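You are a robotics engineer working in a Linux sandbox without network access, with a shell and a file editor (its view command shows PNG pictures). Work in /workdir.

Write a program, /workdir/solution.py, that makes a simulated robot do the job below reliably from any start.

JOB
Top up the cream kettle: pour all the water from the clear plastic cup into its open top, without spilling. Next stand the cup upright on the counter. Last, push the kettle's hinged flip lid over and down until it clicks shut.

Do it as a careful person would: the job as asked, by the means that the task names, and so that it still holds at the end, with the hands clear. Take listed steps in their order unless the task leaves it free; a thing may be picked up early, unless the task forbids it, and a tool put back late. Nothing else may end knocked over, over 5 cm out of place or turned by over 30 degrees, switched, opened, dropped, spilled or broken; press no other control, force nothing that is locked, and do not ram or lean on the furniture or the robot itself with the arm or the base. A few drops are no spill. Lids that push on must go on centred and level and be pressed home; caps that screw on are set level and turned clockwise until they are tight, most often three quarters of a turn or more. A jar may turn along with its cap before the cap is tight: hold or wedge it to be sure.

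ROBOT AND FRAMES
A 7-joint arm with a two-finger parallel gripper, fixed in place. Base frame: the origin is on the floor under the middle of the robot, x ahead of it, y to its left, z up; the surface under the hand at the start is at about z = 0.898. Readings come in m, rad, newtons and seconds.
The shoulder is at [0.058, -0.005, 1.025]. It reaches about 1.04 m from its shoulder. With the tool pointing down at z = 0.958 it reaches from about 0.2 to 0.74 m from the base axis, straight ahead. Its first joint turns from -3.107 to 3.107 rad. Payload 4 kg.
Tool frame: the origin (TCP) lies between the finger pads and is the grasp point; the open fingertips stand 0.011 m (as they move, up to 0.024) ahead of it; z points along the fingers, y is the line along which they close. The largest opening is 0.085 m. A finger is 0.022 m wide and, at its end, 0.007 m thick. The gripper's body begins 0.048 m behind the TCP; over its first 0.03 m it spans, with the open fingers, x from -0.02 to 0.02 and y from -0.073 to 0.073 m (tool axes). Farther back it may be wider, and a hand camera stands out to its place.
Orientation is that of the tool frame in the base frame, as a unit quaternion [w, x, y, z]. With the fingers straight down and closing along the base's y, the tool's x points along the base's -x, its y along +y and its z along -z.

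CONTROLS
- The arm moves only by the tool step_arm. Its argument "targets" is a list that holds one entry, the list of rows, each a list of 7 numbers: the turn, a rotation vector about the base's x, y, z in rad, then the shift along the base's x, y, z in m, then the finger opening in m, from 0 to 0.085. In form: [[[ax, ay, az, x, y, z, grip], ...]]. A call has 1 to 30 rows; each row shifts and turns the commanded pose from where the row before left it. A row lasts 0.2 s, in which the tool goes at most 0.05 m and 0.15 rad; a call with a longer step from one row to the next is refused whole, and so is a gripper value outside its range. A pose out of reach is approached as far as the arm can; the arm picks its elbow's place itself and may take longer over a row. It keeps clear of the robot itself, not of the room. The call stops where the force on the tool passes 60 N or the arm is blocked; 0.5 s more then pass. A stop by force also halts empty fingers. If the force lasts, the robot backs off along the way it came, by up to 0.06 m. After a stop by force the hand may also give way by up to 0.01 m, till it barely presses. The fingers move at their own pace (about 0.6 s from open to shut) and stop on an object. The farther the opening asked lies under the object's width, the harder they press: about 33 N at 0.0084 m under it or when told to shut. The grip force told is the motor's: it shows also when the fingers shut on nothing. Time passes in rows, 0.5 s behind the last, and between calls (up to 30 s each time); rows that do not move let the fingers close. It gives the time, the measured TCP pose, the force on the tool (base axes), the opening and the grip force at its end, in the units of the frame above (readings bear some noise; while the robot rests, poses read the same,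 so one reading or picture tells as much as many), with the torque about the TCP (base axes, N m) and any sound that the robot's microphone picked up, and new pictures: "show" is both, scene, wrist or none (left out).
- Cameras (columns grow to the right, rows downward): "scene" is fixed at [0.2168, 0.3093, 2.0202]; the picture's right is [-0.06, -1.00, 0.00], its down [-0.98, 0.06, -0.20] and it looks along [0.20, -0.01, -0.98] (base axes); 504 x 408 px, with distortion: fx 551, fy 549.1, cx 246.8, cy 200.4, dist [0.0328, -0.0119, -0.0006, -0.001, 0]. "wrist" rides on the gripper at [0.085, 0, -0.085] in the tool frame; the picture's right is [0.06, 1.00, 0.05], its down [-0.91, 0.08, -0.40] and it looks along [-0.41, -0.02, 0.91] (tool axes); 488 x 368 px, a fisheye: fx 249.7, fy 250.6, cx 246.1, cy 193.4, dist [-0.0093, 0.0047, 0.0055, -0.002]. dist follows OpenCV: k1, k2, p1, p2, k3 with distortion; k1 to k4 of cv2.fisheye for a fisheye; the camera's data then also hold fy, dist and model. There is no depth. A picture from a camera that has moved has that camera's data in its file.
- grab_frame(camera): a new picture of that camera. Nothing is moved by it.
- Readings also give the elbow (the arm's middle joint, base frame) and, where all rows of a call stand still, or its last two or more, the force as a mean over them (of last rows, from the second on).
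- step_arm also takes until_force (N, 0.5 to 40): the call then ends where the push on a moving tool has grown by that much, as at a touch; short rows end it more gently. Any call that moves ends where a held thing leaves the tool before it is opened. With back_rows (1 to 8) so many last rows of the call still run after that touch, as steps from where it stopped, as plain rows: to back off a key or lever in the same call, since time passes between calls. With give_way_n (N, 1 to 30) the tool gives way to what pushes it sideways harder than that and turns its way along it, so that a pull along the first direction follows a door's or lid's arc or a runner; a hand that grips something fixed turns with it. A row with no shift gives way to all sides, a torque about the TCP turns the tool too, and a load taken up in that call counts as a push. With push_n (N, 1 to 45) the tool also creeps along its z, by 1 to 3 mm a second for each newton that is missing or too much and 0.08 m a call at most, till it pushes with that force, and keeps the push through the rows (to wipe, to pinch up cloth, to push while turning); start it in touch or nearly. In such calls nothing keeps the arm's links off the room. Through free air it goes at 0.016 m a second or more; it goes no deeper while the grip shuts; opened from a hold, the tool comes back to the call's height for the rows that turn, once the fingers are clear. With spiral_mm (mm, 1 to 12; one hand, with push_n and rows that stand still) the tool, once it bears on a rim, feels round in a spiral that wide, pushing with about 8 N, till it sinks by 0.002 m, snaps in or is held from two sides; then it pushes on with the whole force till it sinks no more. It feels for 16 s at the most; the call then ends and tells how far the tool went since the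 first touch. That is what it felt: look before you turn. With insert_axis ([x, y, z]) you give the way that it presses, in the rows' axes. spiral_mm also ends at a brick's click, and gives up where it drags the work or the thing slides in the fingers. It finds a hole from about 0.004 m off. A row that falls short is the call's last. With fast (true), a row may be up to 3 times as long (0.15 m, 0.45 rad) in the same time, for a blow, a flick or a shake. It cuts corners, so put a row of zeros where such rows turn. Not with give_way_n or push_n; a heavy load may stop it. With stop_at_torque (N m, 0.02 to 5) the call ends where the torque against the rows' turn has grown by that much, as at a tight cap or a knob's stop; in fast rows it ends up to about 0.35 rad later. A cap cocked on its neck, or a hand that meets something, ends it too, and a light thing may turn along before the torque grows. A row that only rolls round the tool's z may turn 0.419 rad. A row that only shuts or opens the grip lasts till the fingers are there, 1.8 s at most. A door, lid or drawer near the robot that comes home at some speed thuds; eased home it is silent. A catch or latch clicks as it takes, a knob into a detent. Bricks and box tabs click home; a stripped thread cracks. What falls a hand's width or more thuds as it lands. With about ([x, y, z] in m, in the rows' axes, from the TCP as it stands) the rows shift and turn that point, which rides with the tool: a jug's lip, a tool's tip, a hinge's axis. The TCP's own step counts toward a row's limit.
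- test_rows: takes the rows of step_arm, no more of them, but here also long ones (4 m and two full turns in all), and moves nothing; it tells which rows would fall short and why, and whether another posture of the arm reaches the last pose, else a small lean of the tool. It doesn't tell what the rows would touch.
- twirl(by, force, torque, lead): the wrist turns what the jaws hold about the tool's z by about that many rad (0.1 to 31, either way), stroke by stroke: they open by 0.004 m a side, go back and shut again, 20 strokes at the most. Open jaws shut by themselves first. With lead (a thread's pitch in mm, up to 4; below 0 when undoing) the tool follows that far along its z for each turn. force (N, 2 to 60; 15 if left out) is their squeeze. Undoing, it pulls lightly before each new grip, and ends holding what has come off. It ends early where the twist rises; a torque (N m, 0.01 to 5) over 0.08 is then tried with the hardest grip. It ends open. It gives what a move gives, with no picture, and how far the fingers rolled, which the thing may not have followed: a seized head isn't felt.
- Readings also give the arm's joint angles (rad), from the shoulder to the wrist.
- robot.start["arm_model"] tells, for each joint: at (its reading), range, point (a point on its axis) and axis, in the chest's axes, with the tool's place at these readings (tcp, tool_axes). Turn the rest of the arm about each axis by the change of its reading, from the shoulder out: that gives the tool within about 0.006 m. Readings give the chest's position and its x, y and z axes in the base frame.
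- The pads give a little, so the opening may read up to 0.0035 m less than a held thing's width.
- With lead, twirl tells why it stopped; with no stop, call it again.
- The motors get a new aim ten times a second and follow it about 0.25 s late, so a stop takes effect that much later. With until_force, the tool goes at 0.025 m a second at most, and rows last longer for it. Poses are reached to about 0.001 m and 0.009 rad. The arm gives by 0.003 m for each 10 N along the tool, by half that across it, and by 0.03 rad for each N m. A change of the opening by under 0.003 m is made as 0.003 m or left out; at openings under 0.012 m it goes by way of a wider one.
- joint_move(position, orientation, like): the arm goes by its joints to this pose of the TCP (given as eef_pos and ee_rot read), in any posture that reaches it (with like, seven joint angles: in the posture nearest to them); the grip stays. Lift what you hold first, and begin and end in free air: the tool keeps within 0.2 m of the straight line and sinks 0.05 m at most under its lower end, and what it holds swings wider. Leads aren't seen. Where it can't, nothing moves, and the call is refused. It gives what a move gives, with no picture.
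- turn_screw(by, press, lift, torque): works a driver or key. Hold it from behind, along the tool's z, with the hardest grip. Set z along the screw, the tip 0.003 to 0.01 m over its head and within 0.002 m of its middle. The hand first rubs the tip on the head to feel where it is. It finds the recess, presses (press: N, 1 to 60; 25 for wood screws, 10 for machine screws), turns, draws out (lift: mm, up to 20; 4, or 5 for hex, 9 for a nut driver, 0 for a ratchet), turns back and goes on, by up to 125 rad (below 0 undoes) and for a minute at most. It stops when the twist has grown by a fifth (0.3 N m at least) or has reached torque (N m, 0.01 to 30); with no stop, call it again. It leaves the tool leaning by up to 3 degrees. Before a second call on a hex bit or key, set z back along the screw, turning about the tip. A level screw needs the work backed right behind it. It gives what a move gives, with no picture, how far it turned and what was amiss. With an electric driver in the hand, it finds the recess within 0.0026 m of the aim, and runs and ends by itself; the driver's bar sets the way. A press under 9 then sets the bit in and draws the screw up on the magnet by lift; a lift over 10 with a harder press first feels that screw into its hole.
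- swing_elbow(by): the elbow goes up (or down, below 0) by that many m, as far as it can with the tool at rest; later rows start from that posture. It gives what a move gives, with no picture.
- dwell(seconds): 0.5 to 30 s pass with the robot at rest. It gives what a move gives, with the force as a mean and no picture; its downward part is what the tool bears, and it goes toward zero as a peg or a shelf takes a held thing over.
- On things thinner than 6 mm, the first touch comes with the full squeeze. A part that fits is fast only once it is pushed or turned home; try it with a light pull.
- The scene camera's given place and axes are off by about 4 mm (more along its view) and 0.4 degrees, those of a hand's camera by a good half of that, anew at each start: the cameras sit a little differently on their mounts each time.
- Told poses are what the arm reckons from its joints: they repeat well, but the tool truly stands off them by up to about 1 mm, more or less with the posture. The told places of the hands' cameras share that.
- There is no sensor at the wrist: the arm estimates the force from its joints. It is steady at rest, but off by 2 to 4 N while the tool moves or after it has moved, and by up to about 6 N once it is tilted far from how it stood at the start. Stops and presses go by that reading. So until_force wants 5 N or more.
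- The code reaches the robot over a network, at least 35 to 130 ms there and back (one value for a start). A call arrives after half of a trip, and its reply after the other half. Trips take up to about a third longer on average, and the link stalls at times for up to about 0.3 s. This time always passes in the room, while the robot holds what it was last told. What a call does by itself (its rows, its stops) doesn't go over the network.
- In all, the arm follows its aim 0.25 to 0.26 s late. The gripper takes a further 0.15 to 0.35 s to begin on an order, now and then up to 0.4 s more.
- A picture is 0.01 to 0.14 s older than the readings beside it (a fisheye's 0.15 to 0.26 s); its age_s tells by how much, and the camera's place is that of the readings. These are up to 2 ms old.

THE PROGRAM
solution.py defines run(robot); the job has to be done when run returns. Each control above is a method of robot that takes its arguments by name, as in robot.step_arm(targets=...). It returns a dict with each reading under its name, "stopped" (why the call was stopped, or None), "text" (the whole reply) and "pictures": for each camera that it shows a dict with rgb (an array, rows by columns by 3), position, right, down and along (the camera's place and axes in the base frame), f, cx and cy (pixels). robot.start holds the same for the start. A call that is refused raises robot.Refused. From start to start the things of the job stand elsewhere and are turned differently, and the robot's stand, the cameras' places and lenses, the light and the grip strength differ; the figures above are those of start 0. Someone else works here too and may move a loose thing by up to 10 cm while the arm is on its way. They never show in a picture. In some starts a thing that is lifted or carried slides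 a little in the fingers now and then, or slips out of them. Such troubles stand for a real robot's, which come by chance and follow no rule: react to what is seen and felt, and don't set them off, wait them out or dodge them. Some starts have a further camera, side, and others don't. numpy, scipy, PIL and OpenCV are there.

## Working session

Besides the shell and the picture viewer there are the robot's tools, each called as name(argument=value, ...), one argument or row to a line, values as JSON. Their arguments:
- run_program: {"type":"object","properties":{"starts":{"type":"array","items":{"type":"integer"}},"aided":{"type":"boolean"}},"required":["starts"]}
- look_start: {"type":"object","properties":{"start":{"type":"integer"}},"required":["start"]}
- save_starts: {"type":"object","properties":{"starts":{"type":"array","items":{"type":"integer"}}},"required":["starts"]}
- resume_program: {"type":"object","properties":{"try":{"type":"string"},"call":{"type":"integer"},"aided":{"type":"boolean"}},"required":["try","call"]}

Start 0 reads:
time_s: 0.0
eef_pos: [0.4874, 0.0932, 1.1291]
ee_rot: [-0.001, 0.0, 1.0, 0.0]
wrist_force: [0.0, 0.0, 0.0]
torque: [0.0, 0.0, 0.0]
grip_width: 0.0851
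gripper_force: 0.1
joint angles: [-0.344, 0.429, -0.93, 1.213, 0.34, 1.658, 2.632]
elbow: [0.2179, -0.065, 1.4098]
chest position: [-0.0002, 0.0001, 1.0248]
chest axes: [[1.0, 0.0, 0.0], [0.0, 1.0, 0.0], [0.0, 0.0, 1.0]]
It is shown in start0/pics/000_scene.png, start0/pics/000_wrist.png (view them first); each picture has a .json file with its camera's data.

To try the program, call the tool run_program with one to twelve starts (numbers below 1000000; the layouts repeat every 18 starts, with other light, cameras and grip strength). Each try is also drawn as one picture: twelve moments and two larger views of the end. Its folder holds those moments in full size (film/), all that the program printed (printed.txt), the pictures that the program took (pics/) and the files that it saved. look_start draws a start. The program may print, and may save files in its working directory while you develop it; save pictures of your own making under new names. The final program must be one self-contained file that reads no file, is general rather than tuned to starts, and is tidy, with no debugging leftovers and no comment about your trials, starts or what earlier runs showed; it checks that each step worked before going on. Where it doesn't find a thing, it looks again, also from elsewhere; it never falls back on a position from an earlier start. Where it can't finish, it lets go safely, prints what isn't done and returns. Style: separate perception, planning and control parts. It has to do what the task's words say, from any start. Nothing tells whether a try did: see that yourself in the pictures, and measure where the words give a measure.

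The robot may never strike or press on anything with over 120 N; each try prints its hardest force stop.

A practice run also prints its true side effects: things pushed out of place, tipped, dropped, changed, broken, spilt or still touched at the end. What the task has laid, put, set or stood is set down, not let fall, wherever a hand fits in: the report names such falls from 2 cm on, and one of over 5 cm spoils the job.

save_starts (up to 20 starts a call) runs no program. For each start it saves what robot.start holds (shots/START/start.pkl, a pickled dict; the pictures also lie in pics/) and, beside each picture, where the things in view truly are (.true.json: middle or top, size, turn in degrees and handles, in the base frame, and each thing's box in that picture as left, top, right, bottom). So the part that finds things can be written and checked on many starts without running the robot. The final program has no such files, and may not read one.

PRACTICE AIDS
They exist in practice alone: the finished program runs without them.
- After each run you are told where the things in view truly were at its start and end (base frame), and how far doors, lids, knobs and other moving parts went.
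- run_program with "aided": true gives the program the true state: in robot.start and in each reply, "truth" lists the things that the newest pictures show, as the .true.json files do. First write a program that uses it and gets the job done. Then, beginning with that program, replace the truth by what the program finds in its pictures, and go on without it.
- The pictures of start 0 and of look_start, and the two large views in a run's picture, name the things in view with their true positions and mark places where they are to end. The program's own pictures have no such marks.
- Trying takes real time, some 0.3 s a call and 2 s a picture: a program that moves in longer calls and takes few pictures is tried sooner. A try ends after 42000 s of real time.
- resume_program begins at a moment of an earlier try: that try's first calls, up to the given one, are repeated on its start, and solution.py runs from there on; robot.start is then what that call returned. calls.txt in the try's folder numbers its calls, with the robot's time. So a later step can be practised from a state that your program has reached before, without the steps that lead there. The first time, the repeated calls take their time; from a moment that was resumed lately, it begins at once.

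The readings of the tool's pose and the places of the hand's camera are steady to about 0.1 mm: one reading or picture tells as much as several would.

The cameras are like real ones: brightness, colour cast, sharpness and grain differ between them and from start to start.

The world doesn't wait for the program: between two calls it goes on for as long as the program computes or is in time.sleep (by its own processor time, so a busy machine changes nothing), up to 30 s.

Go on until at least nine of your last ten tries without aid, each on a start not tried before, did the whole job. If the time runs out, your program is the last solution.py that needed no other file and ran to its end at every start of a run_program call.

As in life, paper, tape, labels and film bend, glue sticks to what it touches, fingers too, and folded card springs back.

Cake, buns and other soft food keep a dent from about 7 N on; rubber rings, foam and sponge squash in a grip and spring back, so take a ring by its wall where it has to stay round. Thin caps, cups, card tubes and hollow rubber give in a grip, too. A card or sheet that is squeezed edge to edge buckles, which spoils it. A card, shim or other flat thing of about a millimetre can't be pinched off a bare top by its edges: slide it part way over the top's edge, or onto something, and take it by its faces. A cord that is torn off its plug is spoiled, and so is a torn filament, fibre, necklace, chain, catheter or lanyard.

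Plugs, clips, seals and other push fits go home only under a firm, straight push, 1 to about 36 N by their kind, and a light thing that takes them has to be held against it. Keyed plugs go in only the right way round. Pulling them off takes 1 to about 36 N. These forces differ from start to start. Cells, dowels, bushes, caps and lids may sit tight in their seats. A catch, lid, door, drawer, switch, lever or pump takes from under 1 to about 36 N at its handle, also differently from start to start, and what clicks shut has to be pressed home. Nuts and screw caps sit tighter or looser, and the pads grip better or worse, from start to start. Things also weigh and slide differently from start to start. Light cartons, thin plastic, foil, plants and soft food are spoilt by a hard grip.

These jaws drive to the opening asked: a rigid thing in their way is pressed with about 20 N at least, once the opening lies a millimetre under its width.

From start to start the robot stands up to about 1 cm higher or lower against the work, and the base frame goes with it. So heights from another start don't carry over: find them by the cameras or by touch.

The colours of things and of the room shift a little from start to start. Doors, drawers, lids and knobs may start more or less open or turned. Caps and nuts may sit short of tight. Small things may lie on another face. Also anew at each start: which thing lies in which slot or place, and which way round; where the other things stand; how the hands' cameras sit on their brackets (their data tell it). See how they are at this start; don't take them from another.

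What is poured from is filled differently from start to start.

```bash
cd /workdir && ls -laR . | head -50 && for f in start0/pics/*.json; do echo $f; cat $f; echo; done; nproc; free -g; python3 -c "import cv2, scipy, numpy; print(cv2.__version__, scipy.__version__, numpy.__version__)"; pip list 2>/dev/null
```

```text
.:
total 16
drwxr-xr-x  4 agent agent 4096 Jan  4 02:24 .
drwxr-xr-x 22 root  root  4096 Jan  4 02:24 ..
drwxr-xr-x  2 agent agent 4096 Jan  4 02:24 pics
drwxr-xr-x  3 agent agent 4096 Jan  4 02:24 start0

./pics:
total 8
drwxr-xr-x 2 agent agent 4096 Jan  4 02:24 .
drwxr-xr-x 4 agent agent 4096 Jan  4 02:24 ..

./start0:
total 12
drwxr-xr-x 3 agent agent 4096 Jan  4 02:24 .
drwxr-xr-x 4 agent agent 4096 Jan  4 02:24 ..
drwxr-xr-x 2 agent agent 4096 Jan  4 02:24 pics

./start0/pics:
total 520
drwxr-xr-x 2 agent agent   4096 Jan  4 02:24 .
drwxr-xr-x 3 agent agent   4096 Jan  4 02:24 ..
-rw-r--r-- 1 agent agent    278 Jan  1  1970 000_scene.json
-rw-r--r-- 1 agent agent 259404 Jan  1  1970 000_scene.png
-rw-r--r-- 1 agent agent    276 Jan  1  1970 000_wrist.json
-rw-r--r-- 1 agent agent 253727 Jan  1  1970 000_wrist.png
start0/pics/000_scene.json
{"position": [0.2168, 0.3093, 2.0202], "right": [-0.0603, -0.9982, 0.0], "down": [-0.9789, 0.0591, -0.1956], "along": [0.1953, -0.0118, -0.9807], "f": 551.0, "cx": 246.8, "cy": 200.4, "fy": 549.1, "dist": [0.0328, -0.0119, -0.0006, -0.001, 0], "model": "radial", "age_s": 0.014}
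start0/pics/000_wrist.json
{"position": [0.4028, 0.0945, 1.2143], "right": [-0.0631, 0.9965, -0.0559], "down": [0.9129, 0.0803, 0.4003], "along": [0.4034, -0.0257, -0.9146], "f": 249.7, "cx": 246.1, "cy": 193.4, "fy": 250.6, "dist": [-0.0093, 0.0047, 0.0055, -0.002], "model": "fisheye", "age_s": 0.217}
2
               total        used        free      shared  buff/cache   available
Mem:               3           0           3           0           0           3
Swap:              0           0           0
4.12.0 1.16.1 2.3.5
```

View /workdir/start0/pics/000_scene.png

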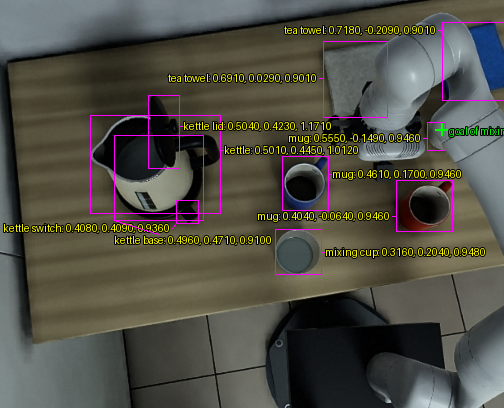

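View /workdir/start0/pics/000_wrist.png

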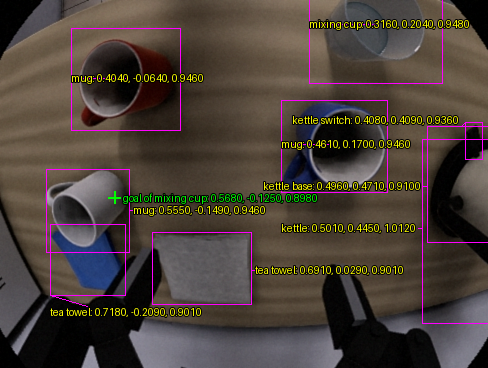

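save_starts(
  starts=[0,1,2,3,4,5,6,7,8,9,10,11,12,13,14,15,16,17],
)

```text
shots/0: start.pkl, pics/000_scene.true.json, pics/000_wrist.true.json
shots/1: start.pkl, pics/000_scene.true.json, pics/000_wrist.true.json, pics/000_side.true.json
shots/2: start.pkl, pics/000_scene.true.json, pics/000_wrist.true.json, pics/000_side.true.json
shots/3: start.pkl, pics/000_scene.true.json, pics/000_wrist.true.json, pics/000_side.true.json
shots/4: start.pkl, pics/000_scene.true.json, pics/000_wrist.true.json
shots/5: start.pkl, pics/000_scene.true.json, pics/000_wrist.true.json, pics/000_side.true.json
shots/6: start.pkl, pics/000_scene.true.json, pics/000_wrist.true.json, pics/000_side.true.json
shots/7: start.pkl, pics/000_scene.true.json, pics/000_wrist.true.json, pics/000_side.true.json
shots/8: start.pkl, pics/000_scene.true.json, pics/000_wrist.true.json, pics/000_side.true.json
shots/9: start.pkl, pics/000_scene.true.json, pics/000_wrist.true.json, pics/000_side.true.json
shots/10: start.pkl, pics/000_scene.true.json, pics/000_wrist.true.json, pics/000_side.true.json
shots/11: start.pkl, pics/000_scene.true.json, pics/000_wrist.true.json, pics/000_side.true.json
shots/12: start.pkl, pics/000_scene.true.json, pics/000_wrist.true.json, pics/000_side.true.json
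shots/13: start.pkl, pics/000_scene.true.json, pics/000_wrist.true.json, pics/000_side.true.json
shots/14: start.pkl, pics/000_scene.true.json, pics/000_wrist.true.json
shots/15: start.pkl, pics/000_scene.true.json, pics/000_wrist.true.json
shots/16: start.pkl, pics/000_scene.true.json, pics/000_wrist.true.json
shots/17: start.pkl, pics/000_scene.true.json, pics/000_wrist.true.json, pics/000_side.true.json
```

```bash
cd /workdir && ls -R shots/1; cat shots/1/pics/000_scene.true.json; echo; cat shots/1/pics/000_side.json; python3 -c "
import pickle
d=pickle.load(open('shots/1/start.pkl','rb'))
for k,v in d.items():
    if k=='pictures':
        for c,p in v.items():
            print(c,{a:(b if a!='rgb' else b.shape) for a,b in p.items()})
    else: print(k,v)
"
```

```text
shots/1:
pics
start.pkl

shots/1/pics:
000_scene.json
000_scene.png
000_scene.true.json
000_side.json
000_side.png
000_side.true.json
000_wrist.json
000_wrist.png
000_wrist.true.json
{"time_s": 0.0, "things": [{"name": "mixing cup", "centre": [0.401, 0.304, 0.943], "size": [0.084, 0.082, 0.1], "yaw": -133.0, "tilt": 0, "foot_top_z": [0.893, 0.993], "box": [203, 308, 245, 371]}, {"name": "kettle", "centre": [0.606, 0.361, 1.007], "size": [0.219, 0.156, 0.196], "yaw": -110.0, "tilt": 0, "foot_top_z": [0.909, 1.105], "handles": [[0.574, 0.273, 1.022]], "box": [110, 208, 217, 315]}, {"name": "break counter", "top": [0.569, -0.213, 0.893], "size": [1.74, 0.56], "yaw": -94.0}, {"name": "kettle lid", "centre": [0.599, 0.34, 1.165], "handles": [[0.591, 0.32, 1.184]], "moves": "turns", "axis": [0.94, -0.35, 0.0], "pivot": [0.596, 0.333, 1.108], "now": 82.0, "shut_open": [0.0, 82.0], "box": [161, 172, 185, 230]}, {"name": "mug", "centre": [0.506, 0.017, 0.94], "size": [0.116, 0.078, 0.095], "yaw": -69.0, "tilt":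 0, "foot_top_z": [0.893, 0.988], "handles": [[0.525, -0.033, 0.948]], "box": [302, 246, 342, 298]}, {"name": "mug", "centre": [0.401, -0.22, 0.94], "size": [0.116, 0.078, 0.095], "yaw": -29.0, "tilt": 0, "foot_top_z": [0.893, 0.988], "handles": [[0.448, -0.246, 0.948]], "box": [416, 248, 462, 304]}, {"name": "mug", "centre": [0.491, -0.325, 0.94], "size": [0.116, 0.078, 0.095], "yaw": -142.0, "tilt": 0, "foot_top_z": [0.893, 0.988], "handles": [[0.449, -0.358, 0.948]], "box": [419, 211, 462, 255]}, {"name": "tea towel", "centre": [0.718, -0.084, 0.896], "corners": [[0.788, -0.165, 0.894], [0.798, -0.016, 0.894], [0.648, -0.002, 0.894], [0.64, -0.152, 0.894]], "top_z": 0.908, "own_corners": [[0.648, -0.002, 0.894], [0.647, -0.008, 0.895], [0.651, -0.008, 0.897], [0.655, -0.005, 0.899]], "lies_open": 0.27, "box": [282, 200, 341, 244]}, {"name": "kettle switch", "centre": [0.507, 0.372, 0.931], "handles": [[0.502, 0.371, 0.935]], "moves": "turns", "axis": [0.17, -0.99, 0.0], "pivot": [0.546, 0.378, 0.931], "now": 0.0, "shut_open": [0.0, 14.0], "box": [170, 304, 187, 322]}]}
{"position": [-0.5938, 0.6488, 2.2922], "right": [-0.3284, -0.9445, 0.0], "down": [-0.6472, 0.225, -0.7284], "along": [0.688, -0.2392, -0.6852], "f": 561.3, "cx": 309.3, "cy": 210.8, "fy": 557.8, "dist": [0.0449, -0.0025, 0.0015, 0.0017, 0], "model": "radial", "age_s": 0.042}stopped None
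text time_s: 0.0
eef_pos: [0.3734, 0.0141, 1.1292]
ee_rot: [0.0, 0.0, 1.0, 0.0]
wrist_force: [0.0, 0.0, 0.0]
torque: [0.0, 0.0, 0.0]
grip_width: 0.0852
gripper_force: 0.0
joint angles: [1.843, -0.44, 1.248, 1.621, 0.417, 1.66, 2.553]
elbow: [0.1162, -0.1652, 1.408]
chest position: [-0.0001, 0.0001, 1.0248]
chest axes: [[1.0, 0.0, 0.0], [0.0, 1.0, 0.0], [0.0, 0.0, 1.0]]
time_s 0.0
eef_pos [0.3734, 0.0141, 1.1292]
ee_rot [0.0, 0.0, 1.0, 0.0]
wrist_force [0.0, 0.0, 0.0]
torque [0.0, 0.0, 0.0]
grip_width 0.0852
gripper_force 0.0
joint angles [1.843, -0.44, 1.248, 1.621, 0.417, 1.66, 2.553]
elbow [0.1162, -0.1652, 1.408]
chest position [-0.0001, 0.0001, 1.0248]
chest axes [[1.0, 0.0, 0.0], [0.0, 1.0, 0.0], [0.0, 0.0, 1.0]]
scene {'position': array([-0.1324,  0.4742,  1.7171]), 'right': array([-0.3535, -0.9354,  0.    ]), 'down': array([-0.5614,  0.2121, -0.7999]), 'along': array([ 0.7483, -0.2827, -0.6001]), 'f': 458.1, 'cx': 240.4, 'cy': 201.0, 'fy': 458.5, 'dist': array([ 0.0155, -0.009 ,  0.0004, -0.0003,  0.    ]), 'model': 'radial', 'age_s': 0.031, 'rgb': (408, 504, 3)}
wrist {'position': array([0.2919, 0.011 , 1.2122]), 'right': array([-0.0412,  0.9982, -0.0455]), 'down': array([0.9145, 0.056 , 0.4008]), 'along': array([ 0.4027, -0.0251, -0.915 ]), 'f': 249.2, 'cx': 235.6, 'cy': 195.0, 'fy': 250.1, 'dist': array([-0.0427,  0.0101,  0.0077, -0.0019]), 'model': 'fisheye', 'age_s': 0.203, 'rgb': (368, 488, 3)}
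side {'position': array([-0.5938,  0.6488,  2.2922]), 'right': array([-0.3284, -0.9445,  0.    ]), 'down': array([-0.6472,  0.225 , -0.7284]), 'along': array([ 0.688 , -0.2392, -0.6852]), 'f': 561.3, 'cx': 309.3, 'cy': 210.8, 'fy': 557.8, 'dist': array([ 0.0449, -0.0025,  0.0015,  0.0017,  0.    ]), 'model': 'radial', 'age_s': 0.042, 'rgb': (400, 600, 3)}
arm_model {'at': [1.84289, -0.43965, 1.24756, 1.62159, 0.41713, 1.65894, 2.55377], 'range': [[-3.05433, 3.05433], [-2.19911, 2.19911], [-3.05433, 3.05433], [0.03491, 2.53073], [-3.05433, 3.05433], [-2.04204, 2.04204], [-3.05433, 3.05433]], 'point': [[0.06, 0.0, -0.1284], [0.0652, 0.0014, 0.0], [0.0954, -0.0831, 0.1904], [0.116, -0.1646, 0.3833], [0.2854, -0.0449, 0.4045], [0.3732, 0.0137, 0.4139], [0.3732, 0.014, 0.2464]], 'axis': [[0.0, 0.0, 1.0], [-0.9632, -0.2688, 0.0], [-0.1144, 0.41, -0.9049], [-0.5366, 0.7411, 0.4036], [-0.8292, -0.5519, -0.0891], [-0.5541, 0.8325, 0.0001], [-0.0008, -0.0007, 1.0]], 'slides': [False, False, False, False, False, False, False], 'tcp': [0.3733, 0.0141, 0.1044], 'tool_axes': [[-1.0, 0.0005, -0.0008], [0.0005, 1.0, 0.0007], [0.0008, 0.0007, -1.0]]}
```

```bash
cd /workdir && mkdir -p dev && cat > dev/montage.py <<'E'
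import cv2,sys,numpy as np
def montage(files,out,cols=3,h=400,w=500):
    ims=[]
    for f in files:
        im=cv2.imread(f) if isinstance(f,str) else f
        if im is None: continue
        s=min(w/im.shape[1],h/im.shape[0]); im=cv2.resize(im,None,fx=s,fy=s,interpolation=cv2.INTER_AREA if s<1 else cv2.INTER_CUBIC)
        c=np.zeros((h,w,3),np.uint8); c[:im.shape[0],:im.shape[1]]=im[:h,:w]
        if isinstance(f,str): cv2.putText(c,f[-32:],(3,14),0,0.45,(0,255,255),1)
        ims.append(c)
    while len(ims)%cols: ims.append(np.zeros((h,w,3),np.uint8))
    cv2.imwrite(out,np.vstack([np.hstack(ims[i:i+cols]) for i in range(0,len(ims),cols)]))
if __name__=='__main__':
    montage(sys.argv[3:],sys.argv[1],int(sys.argv[2]))
E
python3 dev/montage.py dev/m1.png 3 shots/{0..8}/pics/000_scene.png; python3 dev/montage.py dev/m2.png 3 shots/{9..17}/pics/000_scene.png; python3 dev/montage.py dev/m3.png 3 shots/{0..8}/pics/000_wrist.png;  python3 dev/montage.py dev/m4.png 3 shots/{0..10}/pics/000_side.png
```

```text
[ WARN:0@0.006] global loadsave.cpp:275 findDecoder imread_('shots/0/pics/000_side.png'): can't open/read file: check file path/integrity
[ WARN:0@0.030] global loadsave.cpp:275 findDecoder imread_('shots/4/pics/000_side.png'): can't open/read file: check file path/integrity
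```

View /workdir/dev/m1.png

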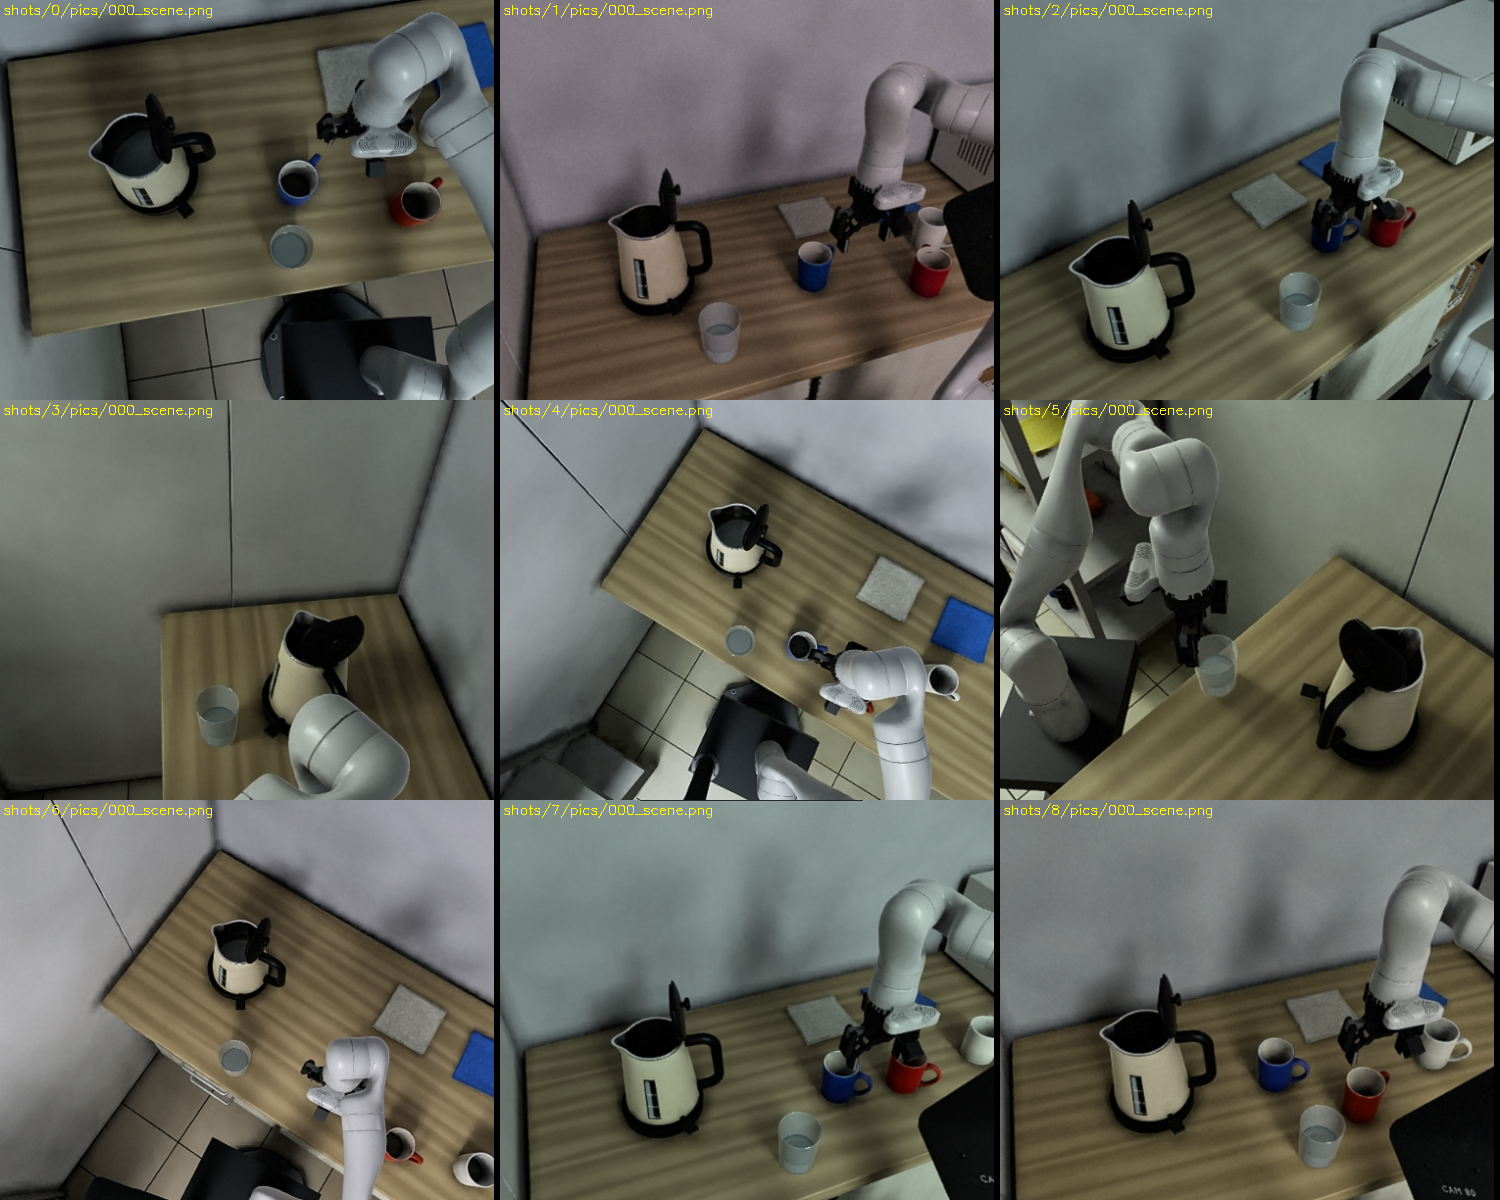

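View /workdir/dev/m2.png

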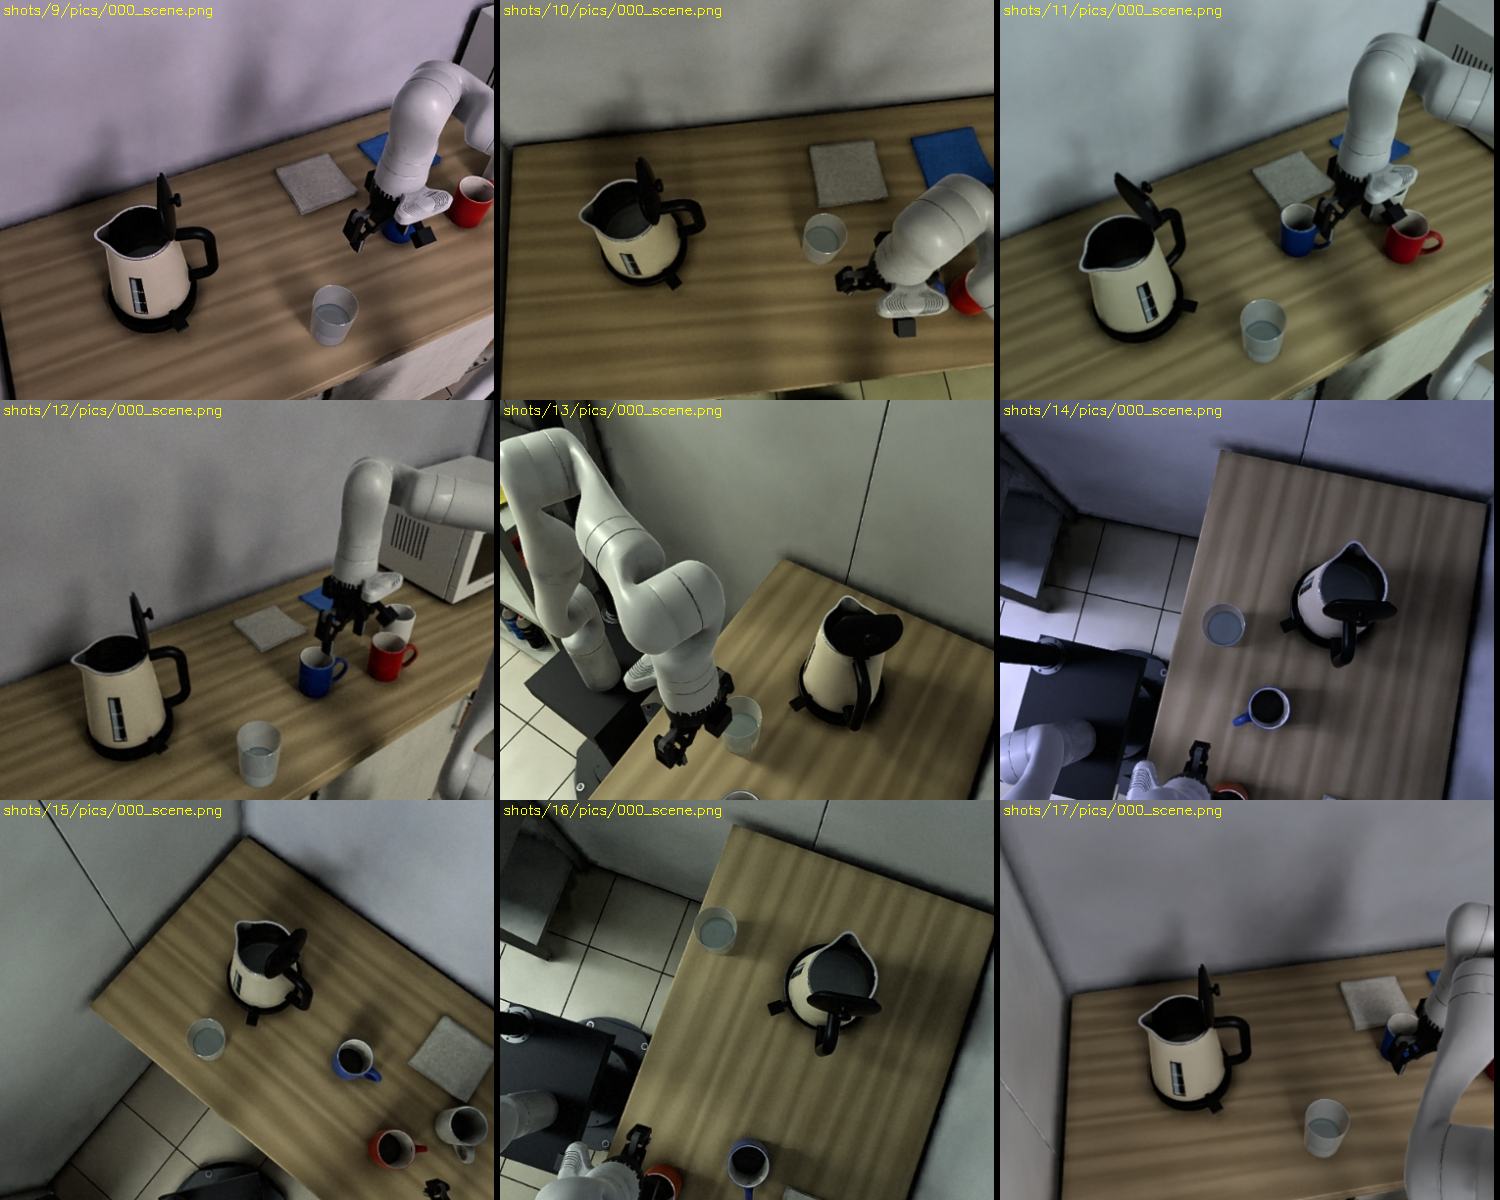

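View /workdir/dev/m3.png

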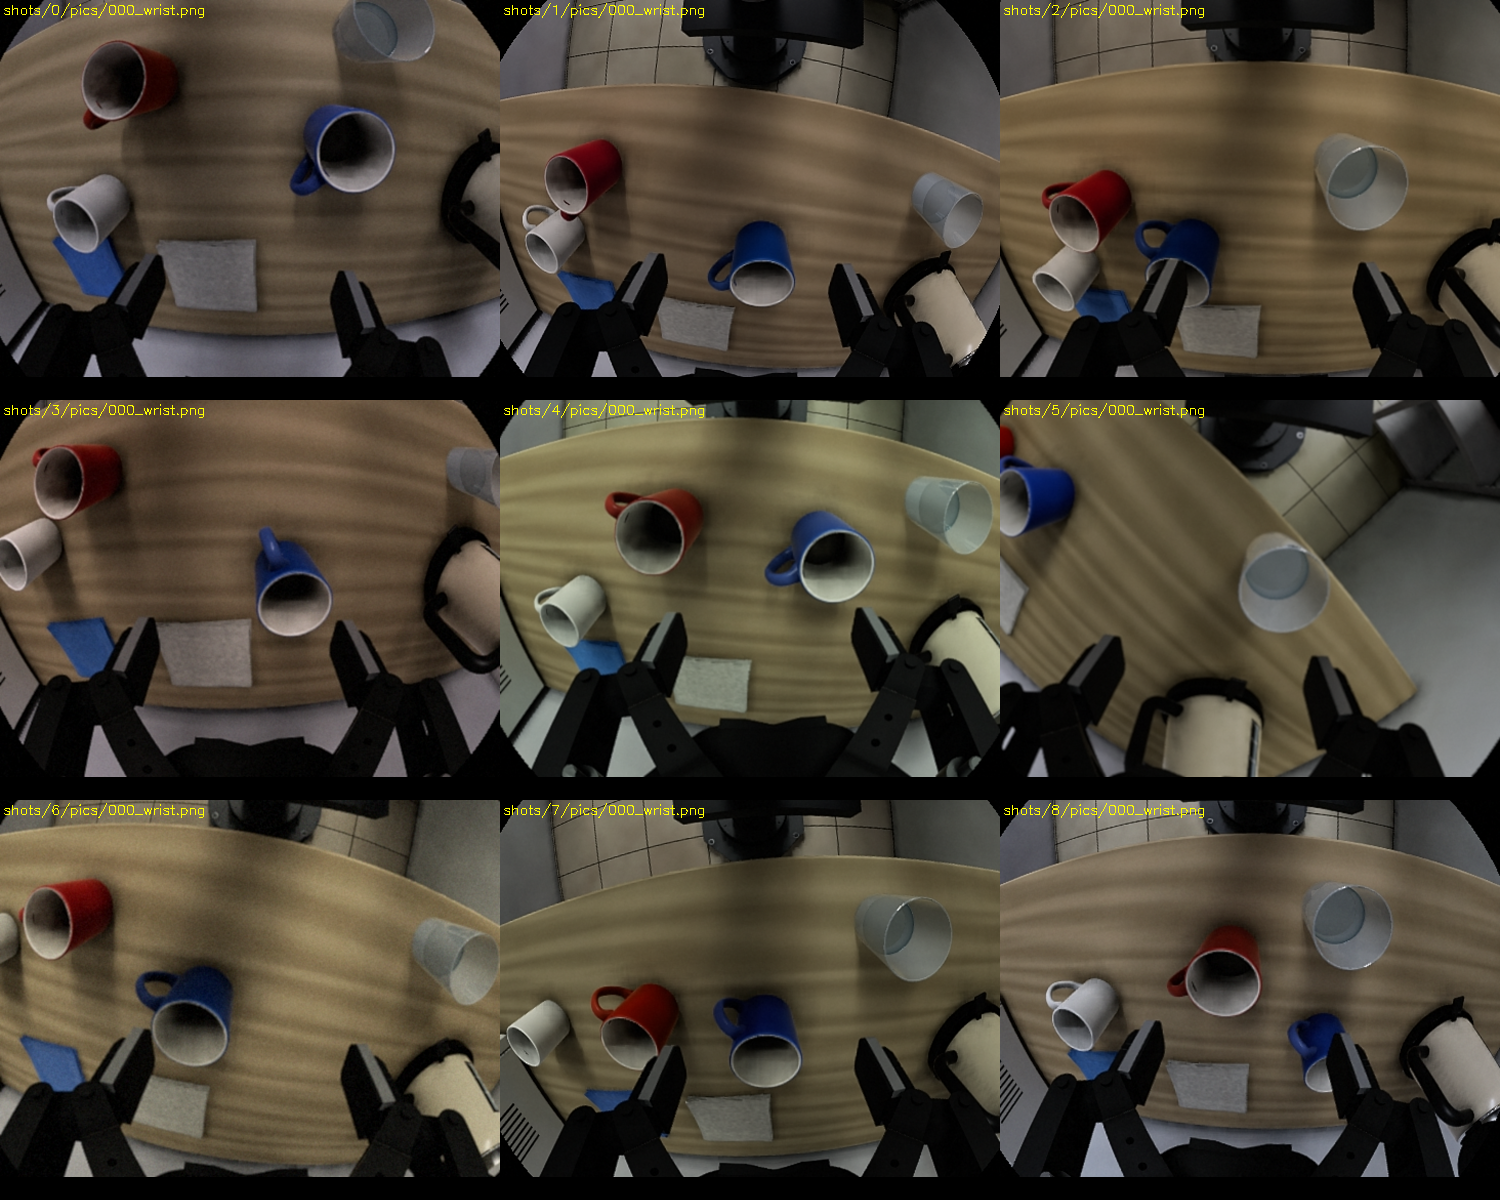

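View /workdir/dev/m4.png

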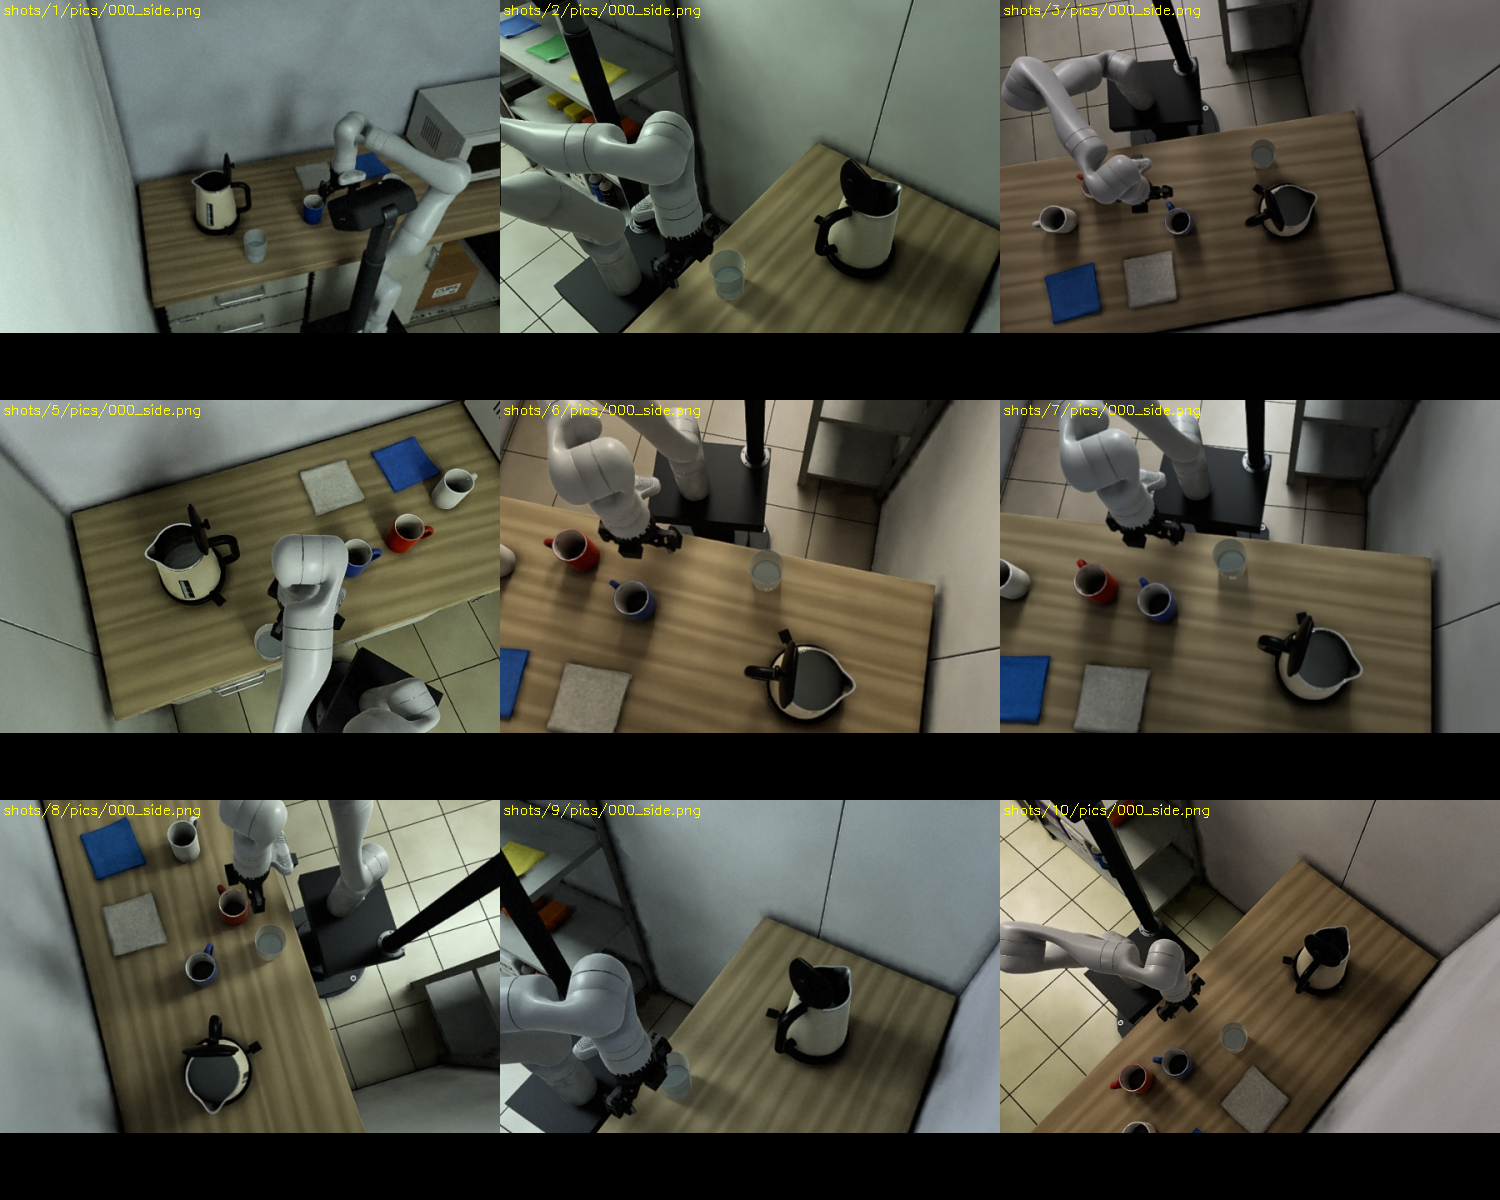

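```bash
cd /workdir && cat > dev/truth.py <<'E'
import json,glob,pickle,numpy as np
def things(s):
    out=[]
    for f in sorted(glob.glob(f'/workdir/shots/{s}/pics/*.true.json')):
        for t in json.load(open(f))['things']:
            key=(t['name'],tuple(t.get('centre',t.get('top',[]))))
            if key not in [k for k,_ in out]: out.append((key,t))
    return [t for _,t in out]
def start(s): return pickle.load(open(f'/workdir/shots/{s}/start.pkl','rb'))
if __name__=='__main__':
  for s in range(18):
    d=start(s)
    print('==',s,d['eef_pos'],d['ee_rot'],d['joint angles'],'chest',d['chest position'], 'cam',d['pictures']['scene']['position'])
    for t in things(s):
        n=t['name']
        if n in('mixing cup','kettle','kettle base'): print('  ',n,t['centre'],t['size'],t['yaw'],t.get('foot_top_z'))
        elif n=='kettle lid': print('  ',n,t['pivot'],t['axis'],t['now'],t['shut_open'],t['handles'])
        elif n=='break counter': print('  ',n,t['top'],t['size'],t['yaw'])
        elif n not in('mug','tea towel','kettle switch'): print('  ',n,t.get('centre'),t.get('size'))
E
python3 dev/truth.py
```

```text
== 0 [0.4874, 0.0932, 1.1291] [-0.001, 0.0, 1.0, 0.0] [-0.344, 0.429, -0.93, 1.213, 0.34, 1.658, 2.632] chest [-0.0002, 0.0001, 1.0248] cam [0.2168 0.3093 2.0202]
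   mixing cup [0.316, 0.204, 0.948] [0.084, 0.082, 0.1] 153.0 [0.898, 0.999]
   kettle [0.501, 0.445, 1.012] [0.219, 0.156, 0.196] -83.0 [0.914, 1.11]
   break counter [0.568, -0.125, 0.898] [1.74, 0.56] -84.0
   kettle lid [0.505, 0.415, 1.113] [0.99, 0.13, 0.0] 82.0 [0.0, 82.0] [[0.507, 0.402, 1.19]]
   kettle base [0.496, 0.471, 0.91] [0.179, 0.179, 0.023] -72.0 [0.898, 0.921]
== 1 [0.3734, 0.0141, 1.1292] [0.0, 0.0, 1.0, 0.0] [1.843, -0.44, 1.248, 1.621, 0.417, 1.66, 2.553] chest [-0.0001, 0.0001, 1.0248] cam [-0.1324  0.4742  1.7171]
   mixing cup [0.401, 0.304, 0.943] [0.084, 0.082, 0.1] -133.0 [0.893, 0.993]
   kettle [0.606, 0.361, 1.007] [0.219, 0.156, 0.196] -110.0 [0.909, 1.105]
   break counter [0.569, -0.213, 0.893] [1.74, 0.56] -94.0
   kettle lid [0.596, 0.333, 1.108] [0.94, -0.35, 0.0] 82.0 [0.0, 82.0] [[0.591, 0.32, 1.184]]
== 2 [0.3733, 0.0176, 1.1294] [0.001, 0.0, 1.0, 0.001] [1.848, -0.435, 1.25, 1.621, 0.412, 1.656, 2.55] chest [0.0001, 0.0001, 1.0248] cam [-0.0536  0.5495  1.8272]
   mixing cup [0.373, 0.111, 0.951] [0.084, 0.082, 0.1] 40.0 [0.901, 1.001]
   kettle [0.552, 0.372, 1.015] [0.219, 0.156, 0.196] -116.0 [0.917, 1.112]
   break counter [0.553, -0.201, 0.901] [1.74, 0.56] -90.0
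   kettle lid [0.539, 0.345, 1.115] [0.9, -0.43, 0.0] 82.0 [0.0, 82.0] [[0.533, 0.333, 1.192]]
== 3 [0.4893, 0.0852, 1.1295] [0.0, 0.001, 1.0, 0.0] [-0.478, 0.552, -1.271, 1.21, 0.532, 1.728, 2.487] chest [0.0, 0.0, 1.0246] cam [ 0.3865 -0.1345  1.8724]
   mixing cup [0.367, 0.419, 0.95] [0.084, 0.082, 0.1] -19.0 [0.9, 1.0]
   kettle [0.56, 0.442, 1.014] [0.219, 0.156, 0.196] -75.0 [0.916, 1.112]
   break counter [0.589, -0.12, 0.9] [1.74, 0.56] -86.0
   kettle lid [0.568, 0.413, 1.115] [0.97, 0.26, 0.0] 82.0 [0.0, 82.0] [[0.571, 0.401, 1.192]]
== 4 [0.3735, 0.0049, 1.1292] [0.0, 0.0, 1.0, 0.0] [1.855, -0.489, 1.22, 1.621, 0.459, 1.688, 2.52] chest [-0.0001, -0.0002, 1.0249] cam [0.3044 0.2184 2.0285]
   mixing cup [0.339, 0.234, 0.95] [0.084, 0.082, 0.1] -107.0 [0.9, 1.0]
   kettle [0.588, 0.326, 1.014] [0.219, 0.156, 0.196] -95.0 [0.916, 1.112]
   break counter [0.52, -0.233, 0.9] [1.74, 0.56] -96.0
   kettle lid [0.586, 0.296, 1.115] [1.0, -0.08, 0.0] 81.8 [0.0, 82.0] [[0.585, 0.283, 1.192]]
== 5 [0.3735, -0.0166, 1.129] [0.0, 0.0, 1.0, 0.0] [-2.199, -0.738, -1.023, 1.571, -0.661, 1.929, -2.091] chest [-0.0, 0.0001, 1.0249] cam [ 0.4981 -0.4851  1.8357]
   mixing cup [0.387, 0.036, 0.943] [0.084, 0.082, 0.1] -109.0 [0.893, 0.993]
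   kettle [0.649, -0.045, 1.007] [0.219, 0.156, 0.196] -134.0 [0.909, 1.106]
   break counter [0.279, -0.487, 0.893] [1.74, 0.56] -130.0
   kettle lid [0.628, -0.067, 1.108] [0.71, -0.7, 0.0] 81.8 [0.0, 82.0] [[0.619, -0.076, 1.185]]
   kettle base [0.673, -0.028, 0.905] [0.179, 0.179, 0.023] -139.0 [0.893, 0.916]
   spare glove drawer [0.576, 0.022, 0.732] None
== 6 [0.3735, -0.0022, 1.1292] [0.0, 0.0, 1.0, 0.0] [1.778, -0.424, 1.257, 1.621, 0.403, 1.651, 2.627] chest [-0.0001, 0.0001, 1.0248] cam [0.1269 0.0767 2.3312]
   mixing cup [0.358, 0.238, 0.947] [0.084, 0.082, 0.1] 2.0 [0.896, 0.997]
   kettle [0.601, 0.314, 1.01] [0.219, 0.156, 0.196] -93.0 [0.912, 1.108]
   break counter [0.533, -0.262, 0.897] [1.74, 0.56] -96.0
   kettle lid [0.599, 0.284, 1.111] [1.0, -0.05, 0.0] 82.0 [0.0, 82.0] [[0.599, 0.271, 1.188]]
== 7 [0.3726, 0.0216, 1.1292] [0.0, 0.001, 1.0, 0.0] [1.855, -0.426, 1.255, 1.621, 0.405, 1.653, 2.546] chest [-0.0001, 0.0001, 1.025] cam [-0.1385  0.4428  1.7991]
   mixing cup [0.347, 0.172, 0.954] [0.084, 0.082, 0.1] -18.0 [0.904, 1.004]
   kettle [0.56, 0.372, 1.017] [0.219, 0.156, 0.196] -100.0 [0.92, 1.115]
   break counter [0.579, -0.197, 0.904] [1.74, 0.56] -88.0
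   kettle lid [0.554, 0.343, 1.118] [0.98, -0.18, 0.0] 82.0 [0.0, 82.0] [[0.552, 0.33, 1.195]]
== 8 [0.3723, 0.0236, 1.1293] [0.0, 0.003, 1.0, 0.0] [2.004, -0.592, 1.152, 1.62, 0.545, 1.758, 2.323] chest [0.0002, 0.0001, 1.0248] cam [-0.1467  0.4177  1.8208]
   mixing cup [0.342, 0.12, 0.941] [0.084, 0.082, 0.1] -40.0 [0.891, 0.991]
   kettle [0.548, 0.381, 1.005] [0.219, 0.156, 0.196] -103.0 [0.907, 1.103]
   break counter [0.566, -0.185, 0.891] [1.74, 0.56] -87.0
   kettle lid [0.542, 0.351, 1.106] [0.97, -0.23, 0.0] 82.0 [0.0, 82.0] [[0.539, 0.339, 1.183]]
== 9 [0.3731, 0.0147, 1.1291] [0.0, 0.001, 1.0, 0.0] [1.843, -0.438, 1.248, 1.621, 0.415, 1.658, 2.552] chest [0.0, -0.0001, 1.0248] cam [-0.0287  0.4641  1.9006]
   mixing cup [0.341, 0.101, 0.952] [0.084, 0.082, 0.1] -109.0 [0.902, 1.002]
   kettle [0.551, 0.361, 1.016] [0.219, 0.156, 0.196] -109.0 [0.918, 1.114]
   break counter [0.549, -0.202, 0.902] [1.74, 0.56] -90.0
   kettle lid [0.541, 0.333, 1.117] [0.95, -0.32, 0.0] 82.0 [0.0, 82.0] [[0.537, 0.32, 1.194]]
== 10 [0.372, 0.0219, 1.1291] [-0.001, 0.0, 1.0, 0.001] [1.855, -0.428, 1.255, 1.621, 0.403, 1.653, 2.546] chest [-0.0001, 0.0001, 1.0248] cam [0.1893 0.2486 1.9779]
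   mixing cup [0.512, 0.068, 0.946] [0.084, 0.082, 0.1] 178.0 [0.896, 0.996]
   kettle [0.548, 0.405, 1.01] [0.219, 0.156, 0.196] -86.0 [0.912, 1.108]
   break counter [0.549, -0.163, 0.896] [1.74, 0.56] -88.0
   kettle lid [0.551, 0.375, 1.111] [1.0, 0.07, 0.0] 82.0 [0.0, 82.0] [[0.552, 0.362, 1.188]]
== 11 [0.3735, -0.0053, 1.1292] [0.0, 0.0, 1.0, 0.0] [1.787, -0.445, 1.246, 1.621, 0.422, 1.663, 2.608] chest [0.0002, 0.0, 1.0249] cam [1.3000e-03 4.7330e-01 1.8429e+00]
   mixing cup [0.358, 0.181, 0.949] [0.084, 0.082, 0.1] 54.0 [0.899, 0.999]
   kettle [0.58, 0.304, 1.013] [0.219, 0.156, 0.196] -78.0 [0.915, 1.111]
   break counter [0.519, -0.264, 0.899] [1.74, 0.56] -95.0
   kettle lid [0.586, 0.275, 1.114] [0.98, 0.21, 0.0] 82.0 [0.0, 82.0] [[0.589, 0.262, 1.191]]
   kettle base [0.575, 0.33, 0.91] [0.179, 0.179, 0.023] -81.0 [0.899, 0.922]
== 12 [0.3734, -0.0129, 1.1294] [0.0, -0.001, 1.0, 0.0] [1.812, -0.501, 1.211, 1.62, 0.471, 1.696, 2.562] chest [0.0001, -0.0002, 1.0248] cam [-0.0556  0.6094  1.721 ]
   mixing cup [0.376, 0.198, 0.953] [0.084, 0.082, 0.1] 100.0 [0.903, 1.003]
   kettle [0.622, 0.307, 1.017] [0.219, 0.156, 0.196] -116.0 [0.919, 1.115]
   break counter [0.548, -0.257, 0.903] [1.74, 0.56] -97.0
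   kettle lid [0.608, 0.28, 1.118] [0.9, -0.44, 0.0] 81.9 [0.0, 82.0] [[0.603, 0.269, 1.195]]
== 13 [0.4911, -0.0879, 1.1292] [0.0, 0.0, 1.0, 0.0] [0.028, 0.305, 0.347, 1.237, -0.103, 1.616, -2.843] chest [-0.0001, 0.0001, 1.0247] cam [ 0.7265 -0.2796  1.8169]
   mixing cup [0.484, 0.018, 0.941] [0.084, 0.082, 0.1] 29.0 [0.891, 0.991]
   kettle [0.609, 0.208, 1.005] [0.219, 0.156, 0.196] -52.0 [0.907, 1.102]
   break counter [0.626, -0.385, 0.891] [1.74, 0.56] -87.0
   kettle lid [0.628, 0.184, 1.105] [0.79, 0.61, 0.0] 82.0 [0.0, 82.0] [[0.635, 0.174, 1.182]]
   kettle base [0.593, 0.233, 0.902] [0.179, 0.179, 0.023] -70.0 [0.891, 0.914]
== 14 [0.3709, 0.0338, 1.1292] [0.0, 0.001, 1.0, 0.0] [2.059, -0.616, 1.133, 1.621, 0.564, 1.777, 2.26] chest [0.0001, -0.0001, 1.025] cam [0.4244 0.2051 2.011 ]
   mixing cup [0.348, 0.308, 0.94] [0.084, 0.082, 0.1] 43.0 [0.89, 0.99]
   kettle [0.564, 0.38, 1.004] [0.219, 0.156, 0.196] -81.0 [0.906, 1.102]
   break counter [0.552, -0.189, 0.89] [1.74, 0.56] -90.0
   kettle lid [0.569, 0.35, 1.105] [0.99, 0.15, 0.0] 81.8 [0.0, 82.0] [[0.571, 0.338, 1.182]]
== 15 [0.492, 0.0717, 0.9832] [0.0, 0.0, 1.0, 0.0] [-0.379, 0.489, -0.819, 1.597, 0.374, 1.22, 2.63] chest [0.0, -0.0, 1.0247] cam [0.175  0.3002 2.067 ]
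   mixing cup [0.118, 0.527, 0.942] [0.084, 0.082, 0.1] 104.0 [0.892, 0.992]
   kettle [0.295, 0.63, 1.006] [0.219, 0.156, 0.196] -57.0 [0.908, 1.104]
   break counter [0.641, 0.173, 0.892] [1.74, 0.56] -52.0
   kettle lid [0.312, 0.605, 1.107] [0.84, 0.55, 0.0] 82.0 [0.0, 82.0] [[0.319, 0.594, 1.184]]
== 16 [0.3694, 0.0447, 1.1293] [0.0, 0.0, 1.0, 0.0] [1.824, -0.316, 1.3, 1.623, 0.305, 1.604, 2.616] chest [0.0002, -0.0, 1.0247] cam [0.495  0.2746 2.0309]
   mixing cup [0.356, 0.483, 0.95] [0.084, 0.082, 0.1] -93.0 [0.9, 1.0]
   kettle [0.607, 0.413, 1.014] [0.219, 0.156, 0.196] -82.0 [0.916, 1.112]
   break counter [0.57, -0.171, 0.9] [1.74, 0.56] -92.0
   kettle lid [0.611, 0.383, 1.115] [0.99, 0.13, 0.0] 82.0 [0.0, 82.0] [[0.613, 0.37, 1.192]]
== 17 [0.3704, 0.0387, 1.1294] [0.001, -0.001, 1.0, 0.0] [-1.82, -0.471, -1.251, 1.571, -0.452, 1.712, -2.604] chest [-0.0, -0.0002, 1.0247] cam [-0.0354  0.4412  1.8911]
   mixing cup [0.357, 0.205, 0.959] [0.084, 0.082, 0.1] 56.0 [0.909, 1.009]
   kettle [0.559, 0.416, 1.023] [0.219, 0.156, 0.196] -99.0 [0.925, 1.121]
   break counter [0.536, -0.172, 0.909] [1.74, 0.56] -92.0
   kettle lid [0.555, 0.386, 1.124] [0.99, -0.15, 0.0] 81.8 [0.0, 82.0] [[0.553, 0.373, 1.201]]
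```

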